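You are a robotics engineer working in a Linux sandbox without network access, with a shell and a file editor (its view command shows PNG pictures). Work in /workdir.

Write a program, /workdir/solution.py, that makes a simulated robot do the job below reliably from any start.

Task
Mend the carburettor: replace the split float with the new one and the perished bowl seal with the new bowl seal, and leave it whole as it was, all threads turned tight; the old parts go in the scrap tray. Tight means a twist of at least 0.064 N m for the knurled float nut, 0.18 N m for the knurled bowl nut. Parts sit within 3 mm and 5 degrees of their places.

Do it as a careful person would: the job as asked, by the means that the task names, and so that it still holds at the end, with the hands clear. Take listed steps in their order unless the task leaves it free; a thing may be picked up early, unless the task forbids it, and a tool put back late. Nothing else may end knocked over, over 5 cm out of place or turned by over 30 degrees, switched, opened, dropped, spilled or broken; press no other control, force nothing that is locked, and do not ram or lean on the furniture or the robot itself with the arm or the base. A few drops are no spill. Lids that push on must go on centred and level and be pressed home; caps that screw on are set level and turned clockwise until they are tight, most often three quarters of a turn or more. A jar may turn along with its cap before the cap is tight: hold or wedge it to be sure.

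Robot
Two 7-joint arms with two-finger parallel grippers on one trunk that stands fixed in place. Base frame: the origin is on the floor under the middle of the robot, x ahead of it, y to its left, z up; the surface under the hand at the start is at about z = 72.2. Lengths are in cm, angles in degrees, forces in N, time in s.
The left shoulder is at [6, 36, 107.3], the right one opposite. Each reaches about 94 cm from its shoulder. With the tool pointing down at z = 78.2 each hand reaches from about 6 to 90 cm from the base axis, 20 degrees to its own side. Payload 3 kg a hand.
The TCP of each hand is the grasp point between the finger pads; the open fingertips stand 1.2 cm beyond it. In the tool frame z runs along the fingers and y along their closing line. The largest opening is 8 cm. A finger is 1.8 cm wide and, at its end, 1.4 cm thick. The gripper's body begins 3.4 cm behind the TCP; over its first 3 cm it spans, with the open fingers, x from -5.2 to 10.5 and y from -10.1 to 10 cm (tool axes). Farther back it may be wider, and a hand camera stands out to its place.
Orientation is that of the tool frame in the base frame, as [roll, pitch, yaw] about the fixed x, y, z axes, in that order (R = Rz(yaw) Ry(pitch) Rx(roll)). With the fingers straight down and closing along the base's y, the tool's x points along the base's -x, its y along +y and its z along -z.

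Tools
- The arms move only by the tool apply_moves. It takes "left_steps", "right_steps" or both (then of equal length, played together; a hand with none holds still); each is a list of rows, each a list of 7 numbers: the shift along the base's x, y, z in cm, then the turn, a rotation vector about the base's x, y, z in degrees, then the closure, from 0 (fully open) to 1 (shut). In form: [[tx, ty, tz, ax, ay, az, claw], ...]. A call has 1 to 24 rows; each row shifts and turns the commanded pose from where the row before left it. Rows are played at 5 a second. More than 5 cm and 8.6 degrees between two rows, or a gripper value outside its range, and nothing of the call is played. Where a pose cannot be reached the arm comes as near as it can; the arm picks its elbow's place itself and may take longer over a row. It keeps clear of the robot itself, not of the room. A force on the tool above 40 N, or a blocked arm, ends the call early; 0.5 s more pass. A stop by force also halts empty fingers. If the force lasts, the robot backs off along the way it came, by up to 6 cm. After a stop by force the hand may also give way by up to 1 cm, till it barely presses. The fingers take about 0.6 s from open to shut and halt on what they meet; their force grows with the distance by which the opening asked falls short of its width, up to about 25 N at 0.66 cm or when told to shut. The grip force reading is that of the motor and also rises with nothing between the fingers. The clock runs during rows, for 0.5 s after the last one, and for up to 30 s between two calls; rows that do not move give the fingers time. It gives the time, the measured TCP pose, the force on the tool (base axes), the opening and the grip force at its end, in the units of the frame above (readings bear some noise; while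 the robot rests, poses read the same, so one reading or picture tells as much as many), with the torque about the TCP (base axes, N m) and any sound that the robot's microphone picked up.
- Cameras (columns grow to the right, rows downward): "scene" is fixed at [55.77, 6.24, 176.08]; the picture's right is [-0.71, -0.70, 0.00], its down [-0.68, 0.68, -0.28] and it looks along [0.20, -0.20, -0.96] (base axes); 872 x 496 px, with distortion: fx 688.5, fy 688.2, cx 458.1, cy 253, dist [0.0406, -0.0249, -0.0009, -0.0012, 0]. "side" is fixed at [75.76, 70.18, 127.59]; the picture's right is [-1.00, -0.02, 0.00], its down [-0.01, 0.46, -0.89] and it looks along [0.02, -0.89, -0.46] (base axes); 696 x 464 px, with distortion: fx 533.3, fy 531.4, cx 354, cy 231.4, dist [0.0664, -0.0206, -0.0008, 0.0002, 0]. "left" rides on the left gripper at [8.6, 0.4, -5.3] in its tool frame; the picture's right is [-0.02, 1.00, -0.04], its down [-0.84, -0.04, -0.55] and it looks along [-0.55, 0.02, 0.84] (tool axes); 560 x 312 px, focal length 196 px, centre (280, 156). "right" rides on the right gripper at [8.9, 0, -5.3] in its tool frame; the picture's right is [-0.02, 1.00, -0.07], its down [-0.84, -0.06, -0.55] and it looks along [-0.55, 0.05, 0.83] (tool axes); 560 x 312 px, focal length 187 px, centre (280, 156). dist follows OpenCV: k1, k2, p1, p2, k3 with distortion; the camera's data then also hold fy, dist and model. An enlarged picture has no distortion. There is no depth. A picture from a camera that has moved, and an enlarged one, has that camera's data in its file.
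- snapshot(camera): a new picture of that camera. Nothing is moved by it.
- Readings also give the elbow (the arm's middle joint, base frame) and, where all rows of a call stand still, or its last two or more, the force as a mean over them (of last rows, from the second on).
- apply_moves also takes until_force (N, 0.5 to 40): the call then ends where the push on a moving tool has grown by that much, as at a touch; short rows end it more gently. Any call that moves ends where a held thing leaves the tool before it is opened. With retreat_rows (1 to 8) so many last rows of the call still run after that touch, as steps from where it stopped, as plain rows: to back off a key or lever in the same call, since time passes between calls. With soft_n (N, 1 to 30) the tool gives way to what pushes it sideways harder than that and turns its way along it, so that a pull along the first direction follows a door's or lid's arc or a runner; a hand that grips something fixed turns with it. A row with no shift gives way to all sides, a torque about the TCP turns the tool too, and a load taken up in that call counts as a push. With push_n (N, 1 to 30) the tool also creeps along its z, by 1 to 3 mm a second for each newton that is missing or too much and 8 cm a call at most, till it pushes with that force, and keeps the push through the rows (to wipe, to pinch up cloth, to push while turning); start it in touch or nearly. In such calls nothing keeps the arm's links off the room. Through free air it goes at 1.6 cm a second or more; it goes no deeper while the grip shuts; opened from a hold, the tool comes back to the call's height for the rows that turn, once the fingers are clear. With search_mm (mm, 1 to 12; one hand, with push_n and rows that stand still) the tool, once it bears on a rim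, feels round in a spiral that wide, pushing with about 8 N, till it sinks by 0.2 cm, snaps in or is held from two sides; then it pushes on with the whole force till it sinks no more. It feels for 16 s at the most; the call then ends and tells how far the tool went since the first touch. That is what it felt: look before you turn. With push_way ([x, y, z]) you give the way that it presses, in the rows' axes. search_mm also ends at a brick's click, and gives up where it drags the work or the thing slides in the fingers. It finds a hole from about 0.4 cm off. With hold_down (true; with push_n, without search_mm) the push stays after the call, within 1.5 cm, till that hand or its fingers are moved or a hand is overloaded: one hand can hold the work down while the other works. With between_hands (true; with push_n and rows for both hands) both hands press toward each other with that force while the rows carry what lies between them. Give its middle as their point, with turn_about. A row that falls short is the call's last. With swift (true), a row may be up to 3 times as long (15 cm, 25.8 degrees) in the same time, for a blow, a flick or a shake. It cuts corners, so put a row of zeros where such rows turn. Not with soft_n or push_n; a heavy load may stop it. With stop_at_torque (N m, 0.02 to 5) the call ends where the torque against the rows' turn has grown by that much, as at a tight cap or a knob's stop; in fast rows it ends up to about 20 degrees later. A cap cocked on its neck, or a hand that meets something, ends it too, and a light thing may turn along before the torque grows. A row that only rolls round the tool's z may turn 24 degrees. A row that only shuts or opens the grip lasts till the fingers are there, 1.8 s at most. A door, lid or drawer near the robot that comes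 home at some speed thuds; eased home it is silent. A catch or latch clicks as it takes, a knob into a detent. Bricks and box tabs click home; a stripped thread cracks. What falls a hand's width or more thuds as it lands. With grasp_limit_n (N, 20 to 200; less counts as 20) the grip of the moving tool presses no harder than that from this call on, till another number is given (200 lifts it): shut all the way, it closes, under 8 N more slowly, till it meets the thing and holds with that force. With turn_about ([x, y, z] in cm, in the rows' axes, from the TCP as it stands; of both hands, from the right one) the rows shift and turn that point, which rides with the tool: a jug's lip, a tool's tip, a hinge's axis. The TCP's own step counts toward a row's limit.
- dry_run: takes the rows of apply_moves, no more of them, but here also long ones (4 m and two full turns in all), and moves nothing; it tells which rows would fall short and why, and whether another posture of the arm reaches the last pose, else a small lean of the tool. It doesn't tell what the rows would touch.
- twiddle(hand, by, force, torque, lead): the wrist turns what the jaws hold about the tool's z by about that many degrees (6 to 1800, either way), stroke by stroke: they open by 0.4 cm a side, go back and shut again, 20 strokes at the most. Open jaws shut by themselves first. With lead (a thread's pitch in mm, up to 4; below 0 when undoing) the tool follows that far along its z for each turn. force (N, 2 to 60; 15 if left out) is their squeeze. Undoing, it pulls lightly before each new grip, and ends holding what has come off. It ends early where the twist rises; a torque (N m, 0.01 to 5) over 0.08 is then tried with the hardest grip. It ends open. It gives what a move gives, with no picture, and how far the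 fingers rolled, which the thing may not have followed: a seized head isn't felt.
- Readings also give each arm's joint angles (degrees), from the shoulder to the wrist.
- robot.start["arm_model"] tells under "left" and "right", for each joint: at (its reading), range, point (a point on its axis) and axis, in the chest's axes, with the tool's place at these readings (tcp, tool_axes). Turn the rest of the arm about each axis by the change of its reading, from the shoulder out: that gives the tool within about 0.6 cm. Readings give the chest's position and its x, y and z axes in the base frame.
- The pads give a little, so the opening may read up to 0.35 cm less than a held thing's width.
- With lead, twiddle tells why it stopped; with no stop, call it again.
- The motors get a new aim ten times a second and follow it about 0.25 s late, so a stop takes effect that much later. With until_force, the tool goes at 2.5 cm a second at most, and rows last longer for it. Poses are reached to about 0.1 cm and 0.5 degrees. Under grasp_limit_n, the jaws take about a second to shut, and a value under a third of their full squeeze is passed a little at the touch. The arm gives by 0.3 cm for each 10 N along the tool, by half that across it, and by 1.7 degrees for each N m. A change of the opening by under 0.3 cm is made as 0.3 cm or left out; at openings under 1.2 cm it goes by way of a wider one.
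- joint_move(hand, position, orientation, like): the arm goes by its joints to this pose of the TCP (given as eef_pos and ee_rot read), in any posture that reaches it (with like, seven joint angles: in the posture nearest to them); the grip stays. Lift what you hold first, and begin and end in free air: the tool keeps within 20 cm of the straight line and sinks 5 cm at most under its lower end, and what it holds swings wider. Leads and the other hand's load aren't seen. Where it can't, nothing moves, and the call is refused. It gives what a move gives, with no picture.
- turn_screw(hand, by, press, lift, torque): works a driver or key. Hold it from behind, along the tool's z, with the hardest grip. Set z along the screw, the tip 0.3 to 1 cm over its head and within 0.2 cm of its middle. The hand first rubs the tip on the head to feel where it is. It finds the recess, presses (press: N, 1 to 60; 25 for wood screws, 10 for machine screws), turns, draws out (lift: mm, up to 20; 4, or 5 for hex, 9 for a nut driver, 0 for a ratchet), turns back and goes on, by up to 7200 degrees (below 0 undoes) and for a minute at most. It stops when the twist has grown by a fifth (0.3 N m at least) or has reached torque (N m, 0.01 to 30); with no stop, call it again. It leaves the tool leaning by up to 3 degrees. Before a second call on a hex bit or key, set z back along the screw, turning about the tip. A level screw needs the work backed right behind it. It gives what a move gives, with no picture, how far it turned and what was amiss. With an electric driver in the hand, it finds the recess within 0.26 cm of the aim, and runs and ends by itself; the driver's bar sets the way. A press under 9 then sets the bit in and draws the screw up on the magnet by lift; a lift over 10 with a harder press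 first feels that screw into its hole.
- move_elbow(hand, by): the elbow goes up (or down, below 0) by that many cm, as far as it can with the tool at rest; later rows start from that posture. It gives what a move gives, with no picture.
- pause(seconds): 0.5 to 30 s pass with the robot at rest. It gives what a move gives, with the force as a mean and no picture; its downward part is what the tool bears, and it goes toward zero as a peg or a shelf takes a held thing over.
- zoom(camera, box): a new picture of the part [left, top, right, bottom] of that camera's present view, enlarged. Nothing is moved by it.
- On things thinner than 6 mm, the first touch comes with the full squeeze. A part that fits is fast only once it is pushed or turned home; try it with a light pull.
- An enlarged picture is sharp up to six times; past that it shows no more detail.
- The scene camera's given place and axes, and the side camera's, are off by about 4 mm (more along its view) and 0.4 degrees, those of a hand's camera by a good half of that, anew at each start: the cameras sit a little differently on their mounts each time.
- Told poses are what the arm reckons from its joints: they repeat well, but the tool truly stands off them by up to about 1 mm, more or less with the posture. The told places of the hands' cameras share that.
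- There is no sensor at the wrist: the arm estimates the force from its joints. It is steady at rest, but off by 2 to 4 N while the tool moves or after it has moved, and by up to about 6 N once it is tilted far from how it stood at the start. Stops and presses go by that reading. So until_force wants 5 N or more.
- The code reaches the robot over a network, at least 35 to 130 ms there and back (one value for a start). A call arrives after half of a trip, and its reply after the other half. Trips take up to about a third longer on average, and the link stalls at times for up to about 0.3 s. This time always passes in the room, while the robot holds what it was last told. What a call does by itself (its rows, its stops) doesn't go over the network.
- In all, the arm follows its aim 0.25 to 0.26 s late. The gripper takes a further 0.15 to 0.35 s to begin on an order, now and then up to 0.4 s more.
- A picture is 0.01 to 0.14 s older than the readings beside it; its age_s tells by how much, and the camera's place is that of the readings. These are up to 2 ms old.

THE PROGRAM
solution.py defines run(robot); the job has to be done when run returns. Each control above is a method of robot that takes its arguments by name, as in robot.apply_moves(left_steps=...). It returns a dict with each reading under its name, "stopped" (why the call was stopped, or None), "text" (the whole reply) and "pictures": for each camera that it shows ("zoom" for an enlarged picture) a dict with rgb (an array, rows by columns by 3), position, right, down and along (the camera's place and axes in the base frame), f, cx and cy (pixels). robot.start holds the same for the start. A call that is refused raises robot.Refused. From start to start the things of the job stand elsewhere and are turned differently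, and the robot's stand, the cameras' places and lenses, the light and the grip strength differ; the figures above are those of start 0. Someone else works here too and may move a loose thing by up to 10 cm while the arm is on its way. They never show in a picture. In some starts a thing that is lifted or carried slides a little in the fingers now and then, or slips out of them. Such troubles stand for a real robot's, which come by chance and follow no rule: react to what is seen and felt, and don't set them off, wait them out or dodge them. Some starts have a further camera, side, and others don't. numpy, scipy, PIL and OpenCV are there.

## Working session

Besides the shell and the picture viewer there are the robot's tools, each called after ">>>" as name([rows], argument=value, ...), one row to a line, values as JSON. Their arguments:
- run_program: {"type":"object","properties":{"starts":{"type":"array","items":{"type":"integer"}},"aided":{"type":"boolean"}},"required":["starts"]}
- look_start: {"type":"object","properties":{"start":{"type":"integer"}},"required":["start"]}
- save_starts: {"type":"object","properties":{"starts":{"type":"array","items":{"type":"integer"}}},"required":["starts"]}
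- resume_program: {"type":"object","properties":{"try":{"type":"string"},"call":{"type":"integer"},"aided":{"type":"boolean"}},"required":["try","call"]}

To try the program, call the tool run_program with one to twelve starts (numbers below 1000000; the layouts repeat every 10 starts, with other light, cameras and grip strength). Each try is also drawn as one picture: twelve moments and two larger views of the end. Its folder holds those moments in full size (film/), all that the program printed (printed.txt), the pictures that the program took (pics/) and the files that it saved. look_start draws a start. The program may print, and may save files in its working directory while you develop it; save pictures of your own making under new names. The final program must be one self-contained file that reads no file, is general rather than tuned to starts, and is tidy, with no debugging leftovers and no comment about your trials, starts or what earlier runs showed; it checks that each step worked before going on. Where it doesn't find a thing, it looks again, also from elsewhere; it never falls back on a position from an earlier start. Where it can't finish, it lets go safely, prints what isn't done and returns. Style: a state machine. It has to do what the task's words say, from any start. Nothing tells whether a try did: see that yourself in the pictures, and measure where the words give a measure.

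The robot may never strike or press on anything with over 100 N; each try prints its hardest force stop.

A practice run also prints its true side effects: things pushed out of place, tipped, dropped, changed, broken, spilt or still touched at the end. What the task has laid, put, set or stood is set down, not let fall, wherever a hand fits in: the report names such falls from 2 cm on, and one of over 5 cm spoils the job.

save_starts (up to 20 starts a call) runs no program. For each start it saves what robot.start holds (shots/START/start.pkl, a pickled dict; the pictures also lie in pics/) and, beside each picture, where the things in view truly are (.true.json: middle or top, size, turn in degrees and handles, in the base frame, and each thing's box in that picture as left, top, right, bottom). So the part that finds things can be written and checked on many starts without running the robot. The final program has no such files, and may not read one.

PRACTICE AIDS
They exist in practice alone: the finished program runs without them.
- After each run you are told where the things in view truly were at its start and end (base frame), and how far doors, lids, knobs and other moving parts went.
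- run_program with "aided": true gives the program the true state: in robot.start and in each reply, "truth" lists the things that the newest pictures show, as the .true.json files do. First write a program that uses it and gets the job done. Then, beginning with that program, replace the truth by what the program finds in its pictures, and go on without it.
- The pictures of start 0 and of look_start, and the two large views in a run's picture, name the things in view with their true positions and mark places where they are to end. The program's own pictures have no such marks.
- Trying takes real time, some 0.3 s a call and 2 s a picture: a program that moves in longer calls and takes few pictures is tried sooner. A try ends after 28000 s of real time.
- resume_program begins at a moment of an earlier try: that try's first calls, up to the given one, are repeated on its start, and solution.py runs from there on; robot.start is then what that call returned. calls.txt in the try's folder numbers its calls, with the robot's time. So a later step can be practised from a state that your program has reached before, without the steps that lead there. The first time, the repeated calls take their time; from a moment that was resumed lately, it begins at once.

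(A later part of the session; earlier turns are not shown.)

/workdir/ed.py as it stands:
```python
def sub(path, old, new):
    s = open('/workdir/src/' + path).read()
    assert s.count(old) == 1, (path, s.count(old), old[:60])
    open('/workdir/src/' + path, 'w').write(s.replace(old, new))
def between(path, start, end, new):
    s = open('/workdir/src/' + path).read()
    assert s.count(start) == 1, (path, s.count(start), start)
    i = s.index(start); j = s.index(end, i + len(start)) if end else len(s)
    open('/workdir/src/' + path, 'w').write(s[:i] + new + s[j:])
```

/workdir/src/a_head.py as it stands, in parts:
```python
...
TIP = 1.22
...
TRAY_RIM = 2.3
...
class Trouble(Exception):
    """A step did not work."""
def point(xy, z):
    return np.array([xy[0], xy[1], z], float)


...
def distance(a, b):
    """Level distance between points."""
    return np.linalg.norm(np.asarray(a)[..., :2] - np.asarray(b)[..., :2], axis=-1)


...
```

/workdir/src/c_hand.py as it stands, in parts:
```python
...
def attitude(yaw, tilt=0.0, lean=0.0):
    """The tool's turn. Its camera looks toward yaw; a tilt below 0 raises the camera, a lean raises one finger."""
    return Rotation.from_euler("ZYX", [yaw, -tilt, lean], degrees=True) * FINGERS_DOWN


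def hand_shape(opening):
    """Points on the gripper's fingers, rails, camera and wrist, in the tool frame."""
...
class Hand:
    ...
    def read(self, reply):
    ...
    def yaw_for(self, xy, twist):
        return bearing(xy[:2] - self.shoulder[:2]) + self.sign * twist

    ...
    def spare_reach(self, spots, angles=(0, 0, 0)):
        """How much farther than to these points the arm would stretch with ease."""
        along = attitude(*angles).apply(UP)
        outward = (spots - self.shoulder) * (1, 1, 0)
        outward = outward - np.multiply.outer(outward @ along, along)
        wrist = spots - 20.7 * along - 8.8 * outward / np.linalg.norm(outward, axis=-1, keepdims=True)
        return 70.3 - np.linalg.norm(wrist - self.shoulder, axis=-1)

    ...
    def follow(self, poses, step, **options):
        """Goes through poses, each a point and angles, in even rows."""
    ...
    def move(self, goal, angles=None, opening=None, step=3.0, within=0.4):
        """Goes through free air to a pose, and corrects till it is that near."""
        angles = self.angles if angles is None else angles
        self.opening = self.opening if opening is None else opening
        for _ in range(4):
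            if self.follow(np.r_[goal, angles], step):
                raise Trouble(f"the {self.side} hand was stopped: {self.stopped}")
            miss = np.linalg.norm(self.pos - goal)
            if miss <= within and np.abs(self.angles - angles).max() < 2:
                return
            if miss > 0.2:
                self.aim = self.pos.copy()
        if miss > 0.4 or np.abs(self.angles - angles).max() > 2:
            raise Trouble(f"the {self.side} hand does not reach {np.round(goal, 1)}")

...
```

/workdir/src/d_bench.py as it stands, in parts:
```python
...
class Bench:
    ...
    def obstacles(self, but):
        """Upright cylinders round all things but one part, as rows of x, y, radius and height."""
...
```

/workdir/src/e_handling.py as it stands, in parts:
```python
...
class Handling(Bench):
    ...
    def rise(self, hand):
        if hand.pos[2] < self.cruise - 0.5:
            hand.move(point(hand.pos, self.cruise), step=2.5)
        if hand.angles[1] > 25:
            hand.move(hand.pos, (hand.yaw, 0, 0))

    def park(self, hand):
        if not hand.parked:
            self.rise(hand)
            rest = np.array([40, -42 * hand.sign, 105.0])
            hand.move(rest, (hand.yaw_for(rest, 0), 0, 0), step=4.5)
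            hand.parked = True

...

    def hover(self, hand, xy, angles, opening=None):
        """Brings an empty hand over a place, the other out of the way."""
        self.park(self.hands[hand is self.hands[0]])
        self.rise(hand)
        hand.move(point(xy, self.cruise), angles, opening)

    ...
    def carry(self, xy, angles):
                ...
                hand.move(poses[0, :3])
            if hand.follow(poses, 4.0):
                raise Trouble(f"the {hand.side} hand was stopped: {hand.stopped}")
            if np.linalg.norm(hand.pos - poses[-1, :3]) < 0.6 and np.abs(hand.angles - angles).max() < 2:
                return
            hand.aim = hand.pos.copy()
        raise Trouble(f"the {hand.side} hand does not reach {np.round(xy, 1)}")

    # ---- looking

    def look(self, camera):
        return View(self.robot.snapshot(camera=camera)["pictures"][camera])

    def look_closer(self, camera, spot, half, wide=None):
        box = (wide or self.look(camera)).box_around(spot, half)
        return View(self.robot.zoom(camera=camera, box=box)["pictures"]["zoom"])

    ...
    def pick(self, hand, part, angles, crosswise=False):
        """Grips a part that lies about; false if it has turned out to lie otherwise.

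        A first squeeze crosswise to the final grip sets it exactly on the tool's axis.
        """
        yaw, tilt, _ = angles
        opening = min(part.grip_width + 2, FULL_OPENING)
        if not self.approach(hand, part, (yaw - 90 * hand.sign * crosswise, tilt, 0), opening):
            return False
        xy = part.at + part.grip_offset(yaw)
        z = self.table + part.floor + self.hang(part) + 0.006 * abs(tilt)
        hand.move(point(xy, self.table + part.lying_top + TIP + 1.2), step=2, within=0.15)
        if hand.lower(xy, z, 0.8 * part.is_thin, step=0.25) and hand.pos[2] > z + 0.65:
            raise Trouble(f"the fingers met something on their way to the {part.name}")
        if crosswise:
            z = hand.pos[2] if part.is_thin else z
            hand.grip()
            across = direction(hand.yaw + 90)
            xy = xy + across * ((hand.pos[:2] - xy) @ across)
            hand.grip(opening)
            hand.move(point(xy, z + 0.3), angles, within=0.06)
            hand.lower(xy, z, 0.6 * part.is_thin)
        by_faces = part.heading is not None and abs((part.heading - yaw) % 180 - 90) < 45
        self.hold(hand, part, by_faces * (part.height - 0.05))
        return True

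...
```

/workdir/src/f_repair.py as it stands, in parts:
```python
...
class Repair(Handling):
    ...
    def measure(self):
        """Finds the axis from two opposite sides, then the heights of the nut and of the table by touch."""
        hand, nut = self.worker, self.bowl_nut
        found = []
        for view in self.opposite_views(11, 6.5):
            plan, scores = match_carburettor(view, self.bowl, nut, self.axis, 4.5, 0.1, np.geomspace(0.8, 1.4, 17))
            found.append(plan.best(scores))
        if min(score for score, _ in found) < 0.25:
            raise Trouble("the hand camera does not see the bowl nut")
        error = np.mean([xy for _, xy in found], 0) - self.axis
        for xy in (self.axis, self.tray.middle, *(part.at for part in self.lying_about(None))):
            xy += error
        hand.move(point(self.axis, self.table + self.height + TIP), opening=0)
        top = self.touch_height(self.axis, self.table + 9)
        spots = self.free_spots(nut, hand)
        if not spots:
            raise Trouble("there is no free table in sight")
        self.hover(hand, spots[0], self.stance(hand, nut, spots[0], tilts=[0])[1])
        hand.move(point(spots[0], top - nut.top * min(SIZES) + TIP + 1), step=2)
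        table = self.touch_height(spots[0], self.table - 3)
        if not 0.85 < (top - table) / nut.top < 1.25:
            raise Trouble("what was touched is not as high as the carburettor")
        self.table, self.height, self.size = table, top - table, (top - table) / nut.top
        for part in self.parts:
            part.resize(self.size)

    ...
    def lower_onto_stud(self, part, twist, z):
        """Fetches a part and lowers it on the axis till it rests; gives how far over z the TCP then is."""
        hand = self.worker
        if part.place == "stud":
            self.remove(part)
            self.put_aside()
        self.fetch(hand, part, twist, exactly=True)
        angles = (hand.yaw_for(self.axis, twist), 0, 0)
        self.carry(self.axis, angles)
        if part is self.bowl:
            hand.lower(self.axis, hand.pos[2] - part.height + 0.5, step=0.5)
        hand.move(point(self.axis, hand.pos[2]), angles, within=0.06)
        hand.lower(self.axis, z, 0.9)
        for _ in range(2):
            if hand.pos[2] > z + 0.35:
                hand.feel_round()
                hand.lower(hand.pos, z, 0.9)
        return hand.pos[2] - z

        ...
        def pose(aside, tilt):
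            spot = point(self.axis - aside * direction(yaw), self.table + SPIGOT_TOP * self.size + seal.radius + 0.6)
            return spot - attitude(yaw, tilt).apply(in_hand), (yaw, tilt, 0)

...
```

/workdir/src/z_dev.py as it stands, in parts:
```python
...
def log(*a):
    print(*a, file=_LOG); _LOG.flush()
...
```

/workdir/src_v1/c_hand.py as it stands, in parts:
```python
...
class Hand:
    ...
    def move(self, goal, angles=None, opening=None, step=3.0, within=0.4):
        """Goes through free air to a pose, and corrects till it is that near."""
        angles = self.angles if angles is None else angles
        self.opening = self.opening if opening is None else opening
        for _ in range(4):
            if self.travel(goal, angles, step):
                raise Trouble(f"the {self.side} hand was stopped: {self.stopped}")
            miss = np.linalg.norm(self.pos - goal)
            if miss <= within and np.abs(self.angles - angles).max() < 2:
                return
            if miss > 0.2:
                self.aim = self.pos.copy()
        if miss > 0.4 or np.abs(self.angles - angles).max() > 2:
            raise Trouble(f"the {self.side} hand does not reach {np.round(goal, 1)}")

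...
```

```bash
cd /workdir && cat > lg.sh <<'E'
#!/bin/bash
# usage: lg.sh run [from [to [width]]]
awk -v a=${2:-0} -v b=${3:-99999} '$1+0>0{n=$1+0} n>=a && n<=b' runs/$1/log.txt | grep -v "^      best" | grep -vE "^[0-9]+ (snapshot|zoom) .*} $" | sed -e 's/; the commanded pose[^[]*//' -e 's/stopped in row \([0-9]*\) ([a-z]* hand): /r\1 /' -e "s/{'until_force': \([0-9.]*\)}/uf\1/" -e 's/, /,/g' -e 's/perished bowl seal/OS/g' -e 's/new bowl seal/NS/g' -e 's/knurled //g' -e 's/^\([0-9]*\) [0-9.]* /\1 /' -e 's/ g [0-9.]* / /' -e 's/\.0\([],]\)/\1/g' -e 's/ err \[.*//' | cut -c1-${4:-230}
E
./lg.sh 041_start11 222 256 200; echo ...;  ./lg.sh 041_start11 256 335 200 | grep -E "SPOT|RING|TROUBLE|^32[2-9]"; ./lg.sh 041_start6 249 251 420
```

```text
222 move<set_down<put_aside R n4 d[0.06,-0,-7.11] o0.0  p [63.47,11.11,76.1] a [179.3,-40,-0.1] F [0.9,0.3,1.7] w 2.4   [OS [63.9,11.1,75.8] t4 y-46]
223 feel<lower<set_down R n24 d[-0.01,-0.04,-4.7] o0.0 uf5.0 p [63.48,11.09,72.85] a [179.2,-39.9,-0.1] F [-1.7,1,0.6] w 2.4 r19 TOUCH[OS [63.9,11.1,72.6] t4 y-46]
224 feel<lower<set_down R n10 d[-0.02,-0.06,-1.45] o0.0 uf5.0 p [63.48,11.05,72.85] a [179.2,-39.9,-0.1] F [-0.6,0.8,0.3] w 2.4 r4 TOUCH
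225 grip<release<put_aside R n1 d[0,0,0] o6.7  p [63.48,11.07,72.86] a [179.2,-39.9,-0.1] F [-0.8,0.6,0.1] w 6.72   [OS [64,11.1,71.6] t0 y-46]
226 move<rise<put_aside R n7 d[0,0.01,15.84] o6.7  p [63.46,10.97,88.6] a [179.2,-39.8,-0.1] F [1.7,-0.1,-0.1] w 6.72  
  SPOT OS 0.96 table [63.99,11.05] floor 0.0  None
===== scrap the perished seal call 228 axis [74.56,-3.43] table 71.38 size 1.035 front 174.0 real 511
229 move<park<hover R n24 d[-19.42,-43.88,13.54] o6.7  p [43.99,-32.87,102.04] a [22.8,-6.9,-0] F [1.1,-0.1,1.5] w 6.72  
230 move<park<hover R n5 d[-4.05,-9.14,2.82] o6.7  p [39.94,-42.03,104.96] a [-10,-0.2,0.2] F [0.5,0,1.4] w 6.72  
231 move<hover<approach L n15 d[26.46,-31.13,-16.42] o2.5  p [66.51,10.71,88.84] a [-93.5,-0.4,0.1] F [0.9,2.1,1] w 2.43  
  SPOT OS 0.93 table [63.99,10.98] floor 0.0  None
234 move<pick<fetch L n8 d[0,-0.07,-14.5] o2.5  p [66.5,10.7,74.41] a [-93.2,-0.3,0.3] F [0,1.3,0.7] w 2.43  
235 move<pick<fetch L n1 d[0.02,0.14,-0.22] o2.5  p [66.51,10.87,74.12] a [-93.8,-0.2,-0.3] F [-1.1,0,0.4] w 2.43  
236 feel<lower<pick L n10 d[0,-0.02,-2.36] o2.5 uf5.0 p [66.53,10.83,72.7] a [-93.7,-0.2,-0.2] F [1.3,1.5,-0.9] w 2.43 r9 TOUCH
237 grip<hold<pick L n1 d[0,0,0] o0.0  p [66.54,10.84,72.7] a [-93.7,-0.2,-0.2] F [1.3,1.9,-0.9] w 0.45   [OS [64.1,11,71.6] t0 y-45]
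238 move<carry<set_down L n1 d[0.01,0,2.31] o0.0  p [66.51,10.86,74.93] a [-93.8,-0.2,-0.2] F [0.9,0.5,-0.6] w 0.45   [OS [64.1,11,73.9] t0 y-45]
239 carry<set_down<scrap L n21 d[18.29,11.59,0.6] o0.0  p [82.45,20.87,76.08] a [162.6,-8,0.2] F [1,1.8,-0.3] w 0.0 r21 the held thing left the tool[OS [78.3,20.2,73.4] t44 y-143]
!!!!! TROUBLE scrap the perished seal the part slipped out of the fingers
240 grip<recover<<module> L n1 d[0,0,0] o0.0  p [82.43,20.9,76.05] a [162.6,-8.1,0.1] F [0.5,0.8,-0.1] w 0.0  
241 grip<release<recover L n1 d[0,0,0] o0.9  p [82.43,20.9,76.06] a [162.6,-8.1,0.1] F [0.3,0.7,-0.3] w 0.99  
242 feel<recover L n8 d[-0,0.01,3] o0.9 uf20 p [82.43,20.93,78.97] a [162.6,-8.1,0.1] F [2,0.7,-1.8] w 0.99  
243 move<rise<recover L n4 d[0,0.02,9.67] o0.9  p [82.43,20.94,88.7] a [162.6,-8.1,0.1] F [-0.1,0.5,-2.3] w 0.99  
===== take off the perished seal call 243 axis [74.56,-3.43] table 71.38 size 1.035 front 174.0 real 538
244 move<hover<look_for L n24 d[0,-0.03,-0] o8.0  p [82.44,20.89,88.65] a [-18.5,-0.1,0.1] F [-0.4,0.4,-1.3] w 8.01  
245 move<hover<look_for L n1 d[0,-0,-0] o8.0  p [82.46,20.88,88.7] a [-11,-0,0.1] F [0.8,0,-0.2] w 8.01  
  SPOT OS 0.6 table [78.9,19.94] floor 0.0  None
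===== scrap the perished seal call 249 axis [74.56,-3.43] table 71.38 size 1.035 front 174.0 real 546
250 move<hover<approach L n9 d[-5.68,0.41,0.01] o2.5  p [76.76,21.39,88.7] a [57.4,-0,0.2] F [0.5,-0.3,-0.1] w 2.43  
  SPOT OS 0.4 lost [78.9,19.94] floor 0.0  None
!!!!! TROUBLE scrap the perished seal the OS could not be picked up
===== take off the perished seal call 254 axis [74.56,-3.43] table 71.38 size 1.035 front 174.0 real 552
255 move<hover<look_for L n9 d[2.14,-1.4,-0] o8.0  p [78.96,19.92,88.68] a [-12.8,-0,-0.2] F [0.1,0.6,-1.5] w 8.01  
...
  SPOT OS 0.55 table [79.45,20.06] floor 0.0  None
  SPOT OS 0.5 table [79.62,19.97] floor 0.0  None
  SPOT OS 0.35 lost [63.71,-42.67] floor 0.0  None
  SPOT OS 0.15 lost [72.68,1.26] floor 0.0  None
  SPOT OS 0.17 lost [65.61,-2.49] floor 0.0  None
  SPOT OS 0.17 lost [70.61,-11.52] floor 0.0  None
  SPOT OS 0.19 lost [72.38,5.3] floor 0.0  None
  SPOT OS 0.25 lost [80.81,-9.9] floor 0.0  None
  SPOT OS 0.24 lost [82.02,1.6] floor 0.0  None
  SPOT OS 0.56 table [79.33,20.08] floor 0.0  None
  SPOT OS 0.58 table [79.47,20.22] floor 0.0  None
325 move<pick<shift L n8 d[0.14,0.14,-14.5] o2.5  p [79.33,22.73,75.12] a [7.3,0.2,-0.2] F [-0.9,0.7,14.8] w 2.4   [split float [82.6,18.4,72.6] t0 y-41] [OS [77,20.7,73.8] t3 y-153] [carb scrap [84.9
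326 move<pick<shift L n1 d[-0.2,-0.01,-0.93] o2.5  p [79.37,22.71,75.07] a [7.6,0.1,-0.4] F [-2.9,1,28.6] w 2.4   [OS [77,20.6,73.9] t5 y-153]
327 move<pick<shift L n1 d[-0.24,0.01,-0.88] o2.5  p [79.55,22.77,75.15] a [7.6,0.8,-0.7] F [-0.6,0.7,5.9] w 2.4 r1 the force on the tool passed its limit at 44 N (the readings are from after the stop
!!!!! TROUBLE scrap the perished seal the left hand was stopped: r1 the force on the tool passed its limit at 44 N (the readings are from after the stop)
328 feel<recover L n8 d[0,0,3] o2.5 uf20 p [79.48,22.7,77.96] a [7.5,0.7,-0.4] F [0.7,0.3,-2.3] w 2.43   [OS [77,20.6,72.8] t27 y-150]
329 move<rise<recover L n5 d[-0.07,-0.07,10.54] o2.5  p [79.43,22.62,88.53] a [7.5,0.7,-0.4] F [1.1,1,-2] w 2.43  
  SPOT OS 0.61 table [77.51,20.64] floor 0.0  None
  SPOT OS 0.61 table [77.23,21.13] floor 0.0  None
249 move<hover<approach R n24 d[2.91,-18.83,0.07] o6.2  p [75.21,-5.11,90.72] a [88.5,-27.3,0] F [-0.1,1.8,-1.9] w 6.19 right hand out of reach,approached as far as the arm can: row 6 (row 6: the arm is stretched; short by 0.4 cm and 3.0 degrees) 
250 move<hover<approach R n1 d[0.12,-0.78,0] o6.2  p [75.03,-5.55,90.7] a [85.1,-27.5,-0.5] F [-0.4,1.9,-2] w 6.19 right hand out of reach,approached as far as the arm can: row 1 (row 1: the arm is stretched; short by 0.4 cm and 3.0 degrees) 
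251 move<hover<approach R n19 d[2.72,-14.8,0.2] o6.2  p [74.87,-5.99,90.74] a [82,-27.1,-0.7] F [-0.5,-0.6,-1.5] w 6.19 right hand out of reach,approached as far as the arm can: row 1 (row 1: the arm is stretched; short by 0.4 cm and 3.0 degrees) 
```

```bash
cd /workdir && grep -h RING runs/041_*/log.txt | tr -s ' \n' ' '; echo; for p in "bowl nut" "fibre washer" "float bowl" "float nut" "split float" "perished bowl seal" "new float" "new bowl seal"; do echo "$p:" $(grep -h "SPOT $p" runs/041_*/log.txt | sed "s/.*$p //" | cut -d' ' -f1 | sort -n | head -12); done
```

```text
 RING 0.8 [71.18, -14.6] (0, 0) RING 0.82 [71.47, -14.75] (0, 0) RING 0.75 [74.41, -3.57] (0, 0) RING 0.74 [73.66, 9.31] (0, 0) RING 0.78 [72.28, 8.73] (0, 0) RING 0.77 [72.31, 20.48] (0, 0) RING 0.8 [73.8, -7.46] (0, 0) RING 0.8 [74.62, -1.09] (0, 0) RING 0.79 [72.53, -8.51] (0, 0) RING 0.75 [74.17, 0.69] (0, 0) 
bowl nut: 0.66 0.67 0.67 0.7 0.71 0.71 0.73 0.74 0.75 0.75 0.76 0.78
fibre washer: 0.67 0.69 0.76 0.8 0.86 0.89 0.9 0.91 0.92 0.93 0.93 0.94
float bowl: 0.88 0.92 0.93 0.93 0.93 0.93 0.93 0.93 0.94 0.94 0.94 0.95
float nut: 0.77 0.79 0.79 0.81 0.81 0.81 0.81 0.82 0.82 0.82 0.83 0.83
split float: 0.85 0.86 0.87 0.87 0.87 0.87 0.87 0.88 0.88 0.88 0.89 0.89
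perished bowl seal: 0.15 0.17 0.17 0.19 0.24 0.25 0.35 0.4 0.5 0.55 0.56 0.58
new float: 0.8 0.84 0.87 0.89 0.9 0.9 0.91 0.91 0.91 0.92 0.92 0.92
new bowl seal: 0.93 0.93 0.94 0.94 0.94 0.94 0.95 0.95 0.96 0.96 0.96 0.97
```

```bash
cd /workdir && python3 - <<'E'
from ed import *
between('e_handling.py','''    def hover(self''','''    # ---- looking''','''    def route(self, hand, xy, angles):
        """Level poses to a place. The hand turns in easy reach, away from the carburettor; upright, if by much."""
        here, there = np.r_[hand.pos[:2], self.cruise, hand.angles], np.r_[xy[:2], self.cruise, angles]
        spots = np.linspace(point(here, self.table + 4), point(there, self.table + 4), 13)
        ease = np.minimum(distance(spots, self.axis), 19) + 10 * np.minimum(hand.spare_reach(spots), 0)
        spot = point(spots[ease.argmax()], self.cruise)
        before, after = (np.r_[spot, end[3] + hand.yaw_for(spot, 0) - hand.yaw_for(end, 0), end[4:]]
                         for end in (here, there))
        upright = [np.r_[pose[:4], 0, 0] for pose in (before, after) if abs(after[3] - before[3]) > 25]
        corners = [here, before, *upright, after, there]
        return np.vstack([np.linspace(start, end, 25) for start, end in zip(corners, corners[1:])])

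    def lowest_heights(self, poses):
        """Heights along a route that keep the held part as low as the things on its way allow."""
        things = self.obstacles(self.held)
        shape = np.vstack([hand_shape(self.holder.width), self.bulk])
        heights = []
        for pose in poses:
            points = (point(pose, 0) + attitude(*pose[3:]).apply(shape))[:, None]
            over = distance(points, things) < things[:, 2] + 1.5 + 0.2 * things[:, 3]
            heights.append(np.max(np.maximum(over * things[:, 3], 1.5) + 0.9 - points[..., 2]))
        return self.table + np.max(heights - 2.5 * distance(poses[:, None], poses), 1)

    def travel(self, hand, xy, angles, opening=None):
        """Brings a hand over a place, the other out of the way. With a part it keeps low, so that a fall is short."""
        self.park(self.hands[hand is self.hands[0]])
        if hand is not self.holder:
            self.rise(hand)
            hand.opening = hand.opening if opening is None else opening
        for _ in range(3):
            poses = self.route(hand, xy, angles)
            if hand is self.holder:
                poses[:, 2] = self.lowest_heights(poses)
                if poses[0, 2] > hand.pos[2] + 0.5:
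                    hand.move(poses[0, :3])
            if hand.follow(poses, 4.0):
                raise Trouble(f"the {hand.side} hand was stopped: {hand.stopped}")
            if np.linalg.norm(hand.pos - poses[-1, :3]) < 0.5 and np.abs(hand.angles - angles).max() < 2:
                return
            hand.aim = hand.pos.copy()
        raise Trouble(f"the {hand.side} hand does not reach {np.round(xy, 1)}")

''')
sub('e_handling.py','''        if hand.angles[1] > 25:
            hand.move(hand.pos, (hand.yaw, 0, 0))
''','')
sub('e_handling.py','''        hand.move(point(xy, self.table + part.lying_top + TIP + 1.2), step=2, within=0.15)
''','''        hand.move(point(xy, self.table + max(part.lying_top, TRAY_RIM) + TIP + 1.2), step=2, within=0.15)
''')
sub('c_hand.py','''            if miss > 0.2:
                self.aim = self.pos.copy()
''','''            if miss > 0.3 and np.linalg.norm(self.force) > 12:
                raise Trouble(f"the {self.side} hand met something")
            if miss > 0.2:
                self.aim = self.pos.copy()
''')
import re
for f in ('e_handling.py','f_repair.py'):
    s=open('src/'+f).read().replace('self.hover(','self.travel(').replace('self.carry(','self.travel(hand, ')
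    open('src/'+f,'w').write(s)
E
python3 build.py --extra x4.py
```

```text
(no output)
```

>>> run_program(starts=[0,1,2,3,14,15,16,17,18,19], aided=true)

```text
start 0: the program ran to its end; ended at 1155 s after 582 calls; force stops 1, the hardest at 40 N; side effects: none; picture: runs/042_start0/film.png
truly, at the start (base frame, cm): new bowl seal middle [72.4, -37.3, 72.4], turned -91.0 degrees; new float middle [78.5, -31.0, 73.0], turned -96.0 degrees; float bowl middle [71.2, -14.6, 80.7], turned -105.0 degrees; knurled bowl nut middle [71.2, -14.6, 83.9], turned 50.0 degrees; perished bowl seal middle [71.2, -14.6, 78.6], turned -105.0 degrees; carb scrap top [88.2, 11.3, 72.6], turned -113.0 degrees
truly, at the end (base frame, cm): new bowl seal middle [71.2, -14.7, 78.6], turned -70.0 degrees; new float middle [71.3, -14.7, 80.1], turned -145.0 degrees; float bowl middle [71.2, -14.6, 80.7], turned -124.0 degrees; knurled bowl nut middle [71.2, -14.6, 83.8], turned 65.0 degrees; split float middle [85.4, 8.3, 73.3], turned -109.0 degrees; perished bowl seal middle [88.9, 14.4, 72.8], turned -21.0 degrees; carb scrap top [88.1, 11.4, 72.6], turned -113.0 degrees
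286 Trouble in 'fit the new float': the part slipped out of the fingers
INJECT new float 4.0 18.4 | 329 Trouble in 'fit the new float': the part slipped out of the fingers
INJECT float bowl 11.3 0.0 | 471 Trouble in 'fit the bowl': the part slipped out of the fingers
INJECT fibre washer 12.9 0.0 | 503 Trouble in 'fit the fibre washer': the part slipped out of the fingers
The carburettor is mended, and the old parts are in the scrap tray.
real 1300

start 1: the program ran to its end; ended at 975 s after 496 calls; force stops 0; side effects: none; picture: runs/042_start1/film.png
truly, at the start (base frame, cm): new bowl seal middle [79.2, -23.8, 71.6], turned -63.0 degrees; new float middle [70.2, -28.8, 72.2], turned -82.0 degrees; float bowl middle [74.6, -3.4, 80.2], turned -95.0 degrees; knurled bowl nut middle [74.6, -3.4, 83.5], turned -95.0 degrees; perished bowl seal middle [74.6, -3.4, 78.0], turned -95.0 degrees; carb scrap top [84.7, 21.8, 71.8], turned -111.0 degrees; scrap tray middle [84.7, 21.8, 72.5], turned -111.0 degrees; leaflet middle [100.5, -18.2, 84.2], turned -84.0 degrees
truly, at the end (base frame, cm): new bowl seal middle [74.6, -3.4, 78.0], turned -27.0 degrees; new float middle [74.7, -3.4, 79.6], turned -63.0 degrees; float bowl middle [74.5, -3.4, 80.3], turned -95.0 degrees; knurled bowl nut middle [74.6, -3.4, 83.5], turned -48.0 degrees; split float middle [82.2, 19.0, 72.6], turned -58.0 degrees; perished bowl seal middle [85.5, 25.0, 72.0], turned -40.0 degrees; carb scrap top [84.7, 21.8, 71.8], turned -111.0 degrees
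INJECT perished bowl seal 15.6 1.1 | 218 Trouble in 'take off the perished seal': the part slipped out of the fingers
INJECT perished bowl seal 3.9 16.8 | 240 Trouble in 'scrap the perished seal': the part slipped out of the fingers
INJECT float bowl 9.3 0.1 | The carburettor is mended, and the old parts are in the scrap tray.
real 1091

start 2: the program ran to its end; ended at 337 s after 188 calls; force stops 3, the hardest at 45 N; side effects: none; picture: runs/042_start2/film.png
truly, at the start (base frame, cm): new bowl seal middle [72.9, -16.9, 72.5], turned -98.0 degrees; new float middle [75.3, 0.1, 73.1], turned -109.0 degrees; float bowl middle [73.9, 9.5, 81.3], turned -87.0 degrees; fibre washer middle [73.9, 9.5, 83.5], turned -87.0 degrees; knurled bowl nut middle [73.9, 9.5, 84.7], turned -17.0 degrees; perished bowl seal middle [73.9, 9.5, 79.0], turned -87.0 degrees; carb scrap top [81.5, 40.5, 72.8], turned -74.0 degrees
truly, at the end (base frame, cm): new bowl seal middle [72.9, -16.9, 72.5], turned -98.0 degrees; new float middle [75.3, 0.1, 73.1], turned -109.0 degrees; float bowl middle [67.1, 50.3, 74.4], turned -63.0 degrees; fibre washer middle [65.7, 36.3, 72.5], turned -67.0 degrees; knurled float nut middle [66.1, -7.7, 72.8], turned 47.0 degrees; knurled bowl nut middle [69.1, 27.8, 73.1], turned 111.0 degrees; split float middle [80.6, 36.9, 73.6], turned 132.0 degrees; perished bowl seal middle [74.0, 9.5, 79.0], turned -80.0 degrees; carb scrap top [81.5, 40.5, 72.8], turned -74.0 degrees
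INJECT perished bowl seal 8.2 0.2 | 170 Trouble in 'take off the perished seal': the left hand was stopped: stopped in row 7 (left hand): the force on the tool passed its limit at 40 N (the readings are from after the stop); the commanded pose is now the measured one
Trouble in 'take off the perished seal': the perished bowl seal is stuck
Trouble in 'take off the perished seal': the perished bowl seal is stuck
Trouble in 'take off the perished seal': the perished bowl seal is stuck
Trouble in 'take off the perished seal': the perished bowl seal is stuck
Trouble in 'take off the perished seal': the perished bowl seal is stuck
Trouble in 'take off the perished seal': the perished bowl seal is stuck
While letting go: the part slipped out of the fingers
Not done: take off the perished seal, scrap the perished seal, lay on the new seal, press the new seal home, fit the new float, start the float nut, tighten the float nut, fit the bowl, fit the fibre washer, start the bowl nut, tighten the bowl nut, take the hands away
real 374

start 3: the program ran to its end; ended at 503 s after 305 calls; force stops 0; side effects: none; picture: runs/042_start3/film.png
truly, at the start (base frame, cm): new bowl seal middle [68.9, -19.8, 73.1], turned -70.0 degrees; new float middle [67.4, -6.0, 73.7], turned -85.0 degrees; float bowl middle [72.3, 8.7, 82.4], turned -88.0 degrees; fibre washer middle [72.3, 8.7, 84.8], turned -88.0 degrees; knurled bowl nut middle [72.3, 8.7, 85.9], turned 173.0 degrees; perished bowl seal middle [72.3, 8.7, 80.0], turned -88.0 degrees; carb scrap top [79.0, 36.0, 73.2], turned -102.0 degrees
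truly, at the end (base frame, cm): 
INJECT fibre washer 10.7 11.8 | 81 Trouble in 'take off the fibre washer': the part slipped out of the fingers
INJECT perished bowl seal 16.9 1.1 | 189 Trouble in 'take off the perished seal': the part slipped out of the fingers
INJECT perished bowl seal 4.2 29.4 | 226 Trouble in 'scrap the perished seal': the part slipped out of the fingers
274 Trouble in 'take off the perished seal': the left hand does not reach [77.1  4.1]
280 Trouble in 'take off the perished seal': the left hand does not reach [77.1  4.1]
286 Trouble in 'take off the perished seal': the left hand does not reach [77.1  4.1]
292 Trouble in 'take off the perished seal': the left hand does not reach [77.1  4.1]
298 Trouble in 'take off the perished seal': the left hand does not reach [77.1  4.1]
304 Trouble in 'take off the perished seal': the left hand does not reach [77.1  4.1]
Not done: take off the perished seal, scrap the perished seal, lay on the new seal, press the new seal home, fit the new float, start the float nut, tighten the float nut, fit the bowl, fit the fibre washer, start the bowl nut, tighten the bowl nut, take the hands away
real 559

start 14: the program ran to its end; ended at 596 s after 355 calls; force stops 1, the hardest at 40 N; side effects: none; picture: runs/042_start14/film.png
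truly, at the start (base frame, cm): new bowl seal middle [73.2, -4.1, 72.9], turned -104.0 degrees; new float middle [78.4, 13.4, 73.5], turned -132.0 degrees; float bowl middle [72.4, 20.6, 81.8], turned -79.0 degrees; fibre washer middle [72.4, 20.6, 84.1], turned -79.0 degrees; knurled bowl nut middle [72.4, 20.6, 85.1], turned 38.0 degrees; perished bowl seal middle [72.4, 20.6, 79.5], turned -79.0 degrees; carb scrap top [75.2, 51.0, 73.1], turned -67.0 degrees
truly, at the end (base frame, cm): new bowl seal middle [73.2, -4.1, 72.9], turned -104.0 degrees; new float middle [78.4, 13.4, 73.5], turned -132.0 degrees; float bowl middle [60.1, 61.3, 74.8], turned -71.0 degrees; fibre washer middle [59.7, 45.8, 72.9], turned -55.0 degrees; knurled float nut middle [59.6, 45.8, 73.6], turned 151.0 degrees; knurled bowl nut middle [65.1, 38.3, 73.5], turned -129.0 degrees; split float middle [74.3, 47.0, 73.9], turned 137.0 degrees; perished bowl seal middle [72.4, 53.5, 73.3], turned -52.0 degrees; carb scrap top [75.2, 51.0, 73.1], turned -67.0 degrees
179 Trouble in 'take off the perished seal': the part slipped out of the fingers
253 Trouble in 'take off the perished seal': the perished bowl seal lay askew
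INJECT perished bowl seal 13.2 17.6 | 277 Trouble in 'take off the perished seal': the part slipped out of the fingers
295 Trouble in 'scrap the perished seal': the part slipped out of the fingers
336 Trouble in 'lay on the new seal': the left hand does not reach [70.8 -3. ]
339 Trouble in 'lay on the new seal': the left hand does not reach [70.8 -3. ]
342 Trouble in 'lay on the new seal': the left hand does not reach [70.8 -3. ]
345 Trouble in 'lay on the new seal': the left hand does not reach [70.8 -3. ]
348 Trouble in 'lay on the new seal': the left hand does not reach [70.8 -3. ]
351 Trouble in 'lay on the new seal': the left hand does not reach [70.8 -3. ]
354 Trouble in 'lay on the new seal': the left hand does not reach [70.8 -3. ]
Not done: lay on the new seal, press the new seal home, fit the new float, start the float nut, tighten the float nut, fit the bowl, fit the fibre washer, start the bowl nut, tighten the bowl nut, take the hands away
real 662

start 15: the program ran to its end; ended at 1404 s after 773 calls; force stops 1, the hardest at 40 N; side effects: carb bowl on the floor; picture: runs/042_start15/film.png
truly, at the start (base frame, cm): new bowl seal middle [77.1, -29.1, 72.7], turned -109.0 degrees; new float middle [64.2, -29.9, 73.3], turned -91.0 degrees; float bowl middle [74.0, -7.5, 81.5], turned -98.0 degrees; knurled bowl nut middle [74.0, -7.5, 84.8], turned -98.0 degrees; perished bowl seal middle [74.0, -7.5, 79.3], turned -98.0 degrees; carb scrap top [88.2, 16.1, 72.9], turned -88.0 degrees
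truly, at the end (base frame, cm): new bowl seal middle [74.0, -7.5, 79.3], turned -172.0 degrees; new float middle [74.0, -7.5, 80.9], turned -82.0 degrees; float bowl middle [124.3, 5.1, 3.2], turned -132.0 degrees; fibre washer middle [77.2, -24.2, 72.7], turned 142.0 degrees; knurled float nut middle [74.0, -7.5, 82.3], turned 10.0 degrees; knurled bowl nut middle [71.2, -38.2, 73.3], turned -62.0 degrees; split float middle [85.7, 12.2, 73.8], turned -98.0 degrees; perished bowl seal middle [87.5, 19.6, 73.1], turned 38.0 degrees; carb scrap top [88.2, 16.1, 72.9], turned -88.0 degrees
INJECT fibre washer 3.6 29.5 | 102 Trouble in 'take off the fibre washer': the part slipped out of the fingers
INJECT perished bowl seal 16.0 1.2 | 208 Trouble in 'take off the perished seal': the part slipped out of the fingers
286 Trouble in 'take off the perished seal': the perished bowl seal lay askew
302 Trouble in 'take off the perished seal': the perished bowl seal lay askew
318 Trouble in 'take off the perished seal': the perished bowl seal lay askew
335 Trouble in 'take off the perished seal': the perished bowl seal lay askew
351 Trouble in 'take off the perished seal': the perished bowl seal lay askew
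INJECT perished bowl seal 3.7 27.7 | 393 Trouble in 'scrap the perished seal': the part slipped out of the fingers
465 Trouble in 'start the float nut': the fingers shut to 0.0 cm instead of on the float nut
INJECT float bowl 17.0 0.1 | 563 Trouble in 'fit the bowl': the part slipped out of the fingers
663 Trouble in 'fit the bowl': the fingers shut to 0.0 cm instead of on the float bowl
734 Trouble in 'fit the bowl': the right hand does not reach [77.4 -4.6]
745 Trouble in 'fit the bowl': the right hand does not reach [77.4 -4.6]
754 Trouble in 'fit the bowl': the right hand does not reach [77.4 -4.6]
763 Trouble in 'fit the bowl': the right hand does not reach [77.4 -4.6]
772 Trouble in 'fit the bowl': the right hand does not reach [77.4 -4.6]
Not done: fit the bowl, fit the fibre washer, start the bowl nut, tighten the bowl nut, take the hands away
real 1443

start 16: the program ran to its end; ended at 1030 s after 514 calls; force stops 0; side effects: none; picture: runs/042_start16/film.png
truly, at the start (base frame, cm): new bowl seal middle [70.4, -26.7, 73.0], turned -88.0 degrees; new float middle [78.1, -20.3, 73.6], turned -144.0 degrees; float bowl middle [74.8, -0.8, 82.1], turned -95.0 degrees; fibre washer middle [74.8, -0.8, 84.4], turned -95.0 degrees; knurled bowl nut middle [74.8, -0.8, 85.6], turned 88.0 degrees; perished bowl seal middle [74.8, -0.8, 79.7], turned -95.0 degrees; carb scrap top [85.9, 28.4, 73.1], turned -92.0 degrees
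truly, at the end (base frame, cm): new bowl seal middle [74.9, -0.8, 79.7], turned -65.0 degrees; new float middle [74.9, -0.8, 81.4], turned -119.0 degrees; float bowl middle [74.8, -0.8, 82.1], turned -96.0 degrees; fibre washer middle [74.8, -0.8, 84.4], turned -84.0 degrees; knurled bowl nut middle [74.8, -0.8, 85.4], turned -151.0 degrees; split float middle [83.6, 25.2, 74.0], turned -37.0 degrees; perished bowl seal middle [84.3, 32.2, 73.3], turned -135.0 degrees; carb scrap top [85.9, 28.4, 73.1], turned -92.0 degrees
INJECT float bowl 17.0 0.1 | 107 Trouble in 'take off the bowl': the part slipped out of the fingers
INJECT float nut 3.8 21.2 | 173 Trouble in 'take off the float nut': the part slipped out of the fingers
INJECT split float 15.8 0.1 | 191 Trouble in 'take off the split float': the part slipped out of the fingers
INJECT split float 3.8 27.7 | 225 Trouble in 'scrap the split float': the part slipped out of the fingers
INJECT new float 11.7 0.0 | 313 Trouble in 'fit the new float': the part slipped out of the fingers
The carburettor is mended, and the old parts are in the scrap tray.
real 1110

start 17: the program ran to its end; ended at 519 s after 284 calls; force stops 0; side effects: carb keeper was dropped, not set down; picture: runs/042_start17/film.png
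truly, at the start (base frame, cm): new bowl seal middle [73.5, -24.8, 73.2], turned -85.0 degrees; new float middle [65.0, -23.9, 73.8], turned -87.0 degrees; float bowl middle [72.6, -8.5, 82.5], turned -99.0 degrees; knurled bowl nut middle [72.6, -8.5, 86.1], turned 164.0 degrees; perished bowl seal middle [72.6, -8.5, 80.1], turned -99.0 degrees; carb scrap top [87.3, 18.7, 73.3], turned -83.0 degrees; scrap tray middle [87.3, 18.7, 74.0], turned -83.0 degrees; leaflet middle [96.6, -19.2, 85.2], turned -113.0 degrees
truly, at the end (base frame, cm): new bowl seal middle [72.6, -8.5, 80.1], turned -104.0 degrees; new float middle [65.0, -23.9, 73.8], turned -87.0 degrees; float bowl middle [61.7, -47.3, 75.1], turned -134.0 degrees; fibre washer middle [75.2, -39.3, 73.2], turned -124.0 degrees; knurled float nut middle [73.0, -18.4, 74.0], turned 50.0 degrees; knurled bowl nut middle [67.3, -34.2, 73.8], turned 62.0 degrees; split float middle [85.6, 15.3, 74.2], turned -40.0 degrees; perished bowl seal middle [85.9, 22.4, 73.5], turned 161.0 degrees; carb scrap top [87.2, 18.7, 73.3], turned -83.0 degrees
INJECT float nut 4.1 18.7 | 153 Trouble in 'take off the float nut': the part slipped out of the fingers
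222 Trouble in 'scrap the perished seal': the fingers shut to 0.0 cm instead of on the perished bowl seal
265 Trouble in 'press the new seal home': the right hand does not reach [70.6 -4.9]
268 Trouble in 'press the new seal home': the right hand does not reach [70.6 -4.9]
271 Trouble in 'press the new seal home': the right hand does not reach [70.6 -4.9]
274 Trouble in 'press the new seal home': the right hand does not reach [70.6 -4.9]
277 Trouble in 'press the new seal home': the right hand does not reach [70.6 -4.9]
280 Trouble in 'press the new seal home': the right hand does not reach [70.6 -4.9]
283 Trouble in 'press the new seal home': the right hand does not reach [70.6 -4.9]
Not done: press the new seal home, fit the new float, start the float nut, tighten the float nut, fit the bowl, fit the fibre washer, start the bowl nut, tighten the bowl nut, take the hands away
real 560

start 18: the program ran to its end; ended at 412 s after 238 calls; force stops 0; side effects: none; picture: runs/042_start18/film.png
truly, at the start (base frame, cm): new bowl seal middle [68.2, -29.1, 71.7], turned -69.0 degrees; new float middle [84.3, -12.5, 72.3], turned -110.0 degrees; float bowl middle [73.8, 0.5, 80.6], turned -95.0 degrees; knurled bowl nut middle [73.8, 0.5, 83.9], turned -95.0 degrees; perished bowl seal middle [73.8, 0.5, 78.3], turned -95.0 degrees; carb scrap top [84.0, 27.1, 71.9], turned -103.0 degrees
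truly, at the end (base frame, cm): new bowl seal middle [68.2, -29.1, 71.7], turned -69.0 degrees; new float middle [84.3, -12.5, 72.3], turned -110.0 degrees; float bowl middle [73.2, 42.0, 73.6], turned -62.0 degrees; fibre washer middle [68.3, 28.5, 71.7], turned -73.0 degrees; knurled float nut middle [60.1, -12.5, 72.0], turned 153.0 degrees; knurled bowl nut middle [67.8, 18.6, 72.3], turned -29.0 degrees; split float middle [81.7, 24.2, 72.7], turned 102.0 degrees; perished bowl seal middle [61.4, 13.5, 71.7], turned -158.0 degrees; carb scrap top [84.0, 27.1, 71.9], turned -103.0 degrees
INJECT bowl nut 1.4 19.0 | 91 Trouble in 'take off the bowl nut': the bowl nut found nothing to rest on
INJECT fibre washer 3.6 28.5 | 108 Trouble in 'take off the fibre washer': the part slipped out of the fingers
206 Trouble in 'take off the perished seal': the left hand does not reach [61.4 13.4 76.2]
Trouble in 'take off the perished seal': the left hand does not reach [61.4 13.4 72.8]
Trouble in 'take off the perished seal': the left hand does not reach [61.4 13.4 72.8]
Trouble in 'take off the perished seal': the left hand does not reach [61.4 13.4 72.8]
Trouble in 'take off the perished seal': the left hand does not reach [61.4 13.4 72.8]
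Trouble in 'take off the perished seal': the perished bowl seal found nothing to rest on
Trouble in 'take off the perished seal': the left hand does not reach [61.4 13.4 72.8]
While letting go: the left hand does not reach [61.4 13.4 72.8]
Not done: take off the perished seal, scrap the perished seal, lay on the new seal, press the new seal home, fit the new float, start the float nut, tighten the float nut, fit the bowl, fit the fibre washer, start the bowl nut, tighten the bowl nut, take the hands away
real 483

start 19: the program ran to its end; ended at 972 s after 503 calls; force stops 1, the hardest at 42 N; side effects: none; picture: runs/042_start19/film.png
truly, at the start (base frame, cm): new bowl seal middle [80.2, -4.8, 71.2], turned -112.0 degrees; new float middle [70.8, -2.6, 71.8], turned -96.0 degrees; float bowl middle [73.7, 13.8, 80.0], turned -84.0 degrees; fibre washer middle [73.7, 13.8, 82.3], turned -84.0 degrees; knurled bowl nut middle [73.7, 13.8, 83.4], turned -76.0 degrees; perished bowl seal middle [73.7, 13.8, 77.7], turned -84.0 degrees; carb scrap top [81.5, 43.9, 71.4], turned -90.0 degrees
truly, at the end (base frame, cm): new bowl seal middle [73.8, 13.8, 77.7], turned -84.0 degrees; new float middle [73.8, 13.8, 79.4], turned -63.0 degrees; float bowl middle [73.8, 13.8, 80.0], turned -28.0 degrees; fibre washer middle [73.8, 13.7, 82.3], turned -85.0 degrees; knurled bowl nut middle [73.7, 13.8, 83.3], turned 173.0 degrees; split float middle [80.4, 40.0, 72.2], turned 115.0 degrees; perished bowl seal middle [81.2, 47.1, 71.6], turned -134.0 degrees; carb scrap top [81.6, 43.9, 71.4], turned -90.0 degrees
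INJECT fibre washer 2.3 28.2 | 85 Trouble in 'take off the fibre washer': the part slipped out of the fingers
INJECT new float 12.2 0.0 | 265 Trouble in 'fit the new float': the part slipped out of the fingers
INJECT float bowl 5.9 31.8 | 357 Trouble in 'fit the bowl': the part slipped out of the fingers
386 Trouble in 'fit the bowl': the fingers shut to 0.0 cm instead of on the float bowl
The carburettor is mended, and the old parts are in the scrap tray.
real 1069
```

```bash
cd /workdir && f(){ ./lg.sh $1 $2 $3 330 | sed -e 's/ F \[[^]]*\]//' -e 's/[a-z]* hand out of reach,approached as far as the arm can: //' ; echo; }; f 042_start3 271 273; f 042_start17 262 264; f 042_start15 732 732; f 042_start14 333 335; f 042_start18 201 204; grep -h "out of reach" runs/04[12]_*/log.txt | sed -e 's/^[0-9]* [0-9.]* //' -e 's/ n[0-9]* .*(row [0-9]*: / /' -e 's/; short.*//' | cut -c1-100| sort | uniq -c | sort -rn | head -20
```

```text
  SPOT OS 0.2 lost [68.91,17.01] floor 0.0  None
272 travel<look_for<search_table L n21 d[8.23,-12.88,0] o8.0  p [75.63,6.53,91.26] a [157.2,-0.1,-0.4] w 8.01 row 21 (row 21: joint 1 at its end (1 is at the shoulder); short by 2.4 cm and 1.0 degrees) 
273 travel<look_for<search_table L n1 d[1.51,-2.4,-0.02] o8.0  p [75.65,6.61,91.31] a [157.4,-0.2,-0.4] w 8.01 row 1 (row 1: joint 1 at its end (1 is at the shoulder); short by 2.8 cm and 1.0 degrees) 

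262 move<rise<travel R n2 d[-0.02,-0.02,4.43] o1.0  p [69.94,-9.62,91.51] a [112.3,0.5,-12.7] w 1.0  
263 travel<ring_on_stud<press_seal R n8 d[0.62,4.7,-0.02] o8.0  p [70.59,-5.15,91.49] a [118.8,-27.7,-2.9] w 8.0 row 8 (row 8: joint 1 at its end (1 is at the shoulder); short by 0.1 cm and 5.0 degrees) 
264 travel<ring_on_stud<press_seal R n2 d[-0.02,0.23,-0.01] o8.0  p [70.59,-5.14,91.5] a [118.8,-27.7,-2.9] w 8.0 row 1 (row 1: joint 1 at its end (1 is at the shoulder); short by 0.2 cm and 4.0 degrees) 

732 travel<look_for<search_table R n11 d[-2.54,9.71,-0.06] o8.0  p [79.06,-11.33,90.13] a [-161.7,-0.1,-0.4] w 8.0 row 10 (row 10: joint 1 at its end (1 is at the shoulder); short by 3.2 cm and 2.0 degrees) 

333 travel<approach<pick L n24 d[-0.02,-0.02,0.02] o2.5  p [73.33,51.12,90.38] a [31,0.3,-0.2] w 2.52  
334 travel<approach<pick L n23 d[-2.51,-54.12,0] o2.5  p [71.11,2.75,90.37] a [63.5,0.1,-0] w 2.52 row 22 (row 22: joint 1,7 at its end (1 is at the shoulder); short by 1.9 cm and 1.0 degrees) 
335 travel<approach<pick L n2 d[-0.29,-5.76,0.04] o2.5  p [71.07,2.06,90.44] a [62.5,-0,-0.1] w 2.52 row 1 (row 1: joint 1,7 at its end (1 is at the shoulder); short by 2.0 cm and 1.0 degrees) 

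201 travel<set_down<put_aside L n24 d[-12.49,11.73,-8.67] o0.0  p [61.53,13.47,79.01] a [165.8,0.2,0.3] w 2.48   [OS [61.7,13.4,78.7] t43 y-140]
202 travel<set_down<put_aside L n6 d[0,0,0] o0.0  p [61.42,13.41,79.05] a [158,-39.9,0.2] w 2.48   [OS [61.7,13.2,78.9] t3 y-157]
203 move<set_down<put_aside L n2 d[-0.01,-0.01,-2.76] o0.0  p [61.5,13.45,78.16] a [158,-39.8,0.2] w 2.48 row 1 (row 1: joint 6 at its end (1 is at the shoulder); short by 0.6 cm and 0.0 degrees)  [OS [61.8,13.3,78] t3 y-157]
204 move<set_down<put_aside L n1 d[-0.05,-0.03,-1.91] o0.0  p [61.57,13.36,77.74] a [158,-39.8,0.2] w 2.48 row 1 (row 1: joint 6 at its end (1 is at the shoulder); short by 1.5 cm and 0.0 degrees)  [OS [61.9,13.2,77.6] t3 y-157]

     21 travel<ring_on_stud<press_seal R joint 1 at its end (1 is at the shoulder)
     21 travel<approach<pick L joint 1, 7 at its end (1 is at the shoulder)
     19 travel<set_down<put_aside L joint 6 at its end (1 is at the shoulder)
     18 travel<look_for<search_table L joint 1 at its end (1 is at the shoulder)
     15 travel<look_for<search_table R joint 1 at its end (1 is at the shoulder)
      5 move<hover<approach R the arm is stretched
      4 move<set_down<put_aside L joint 6 at its end (1 is at the shoulder)
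      4 move<hover<approach L the arm is stretched
      2 travel<look_for<search_table L joint 1, 7 at its end (1 is at the shoulder)
      1 travel<straddle<search_carburettor R joint 1 at its end (1 is at the shoulder)
      1 feel<lower<set_down L joint 6 at its end (1 is at the shoulder)
```

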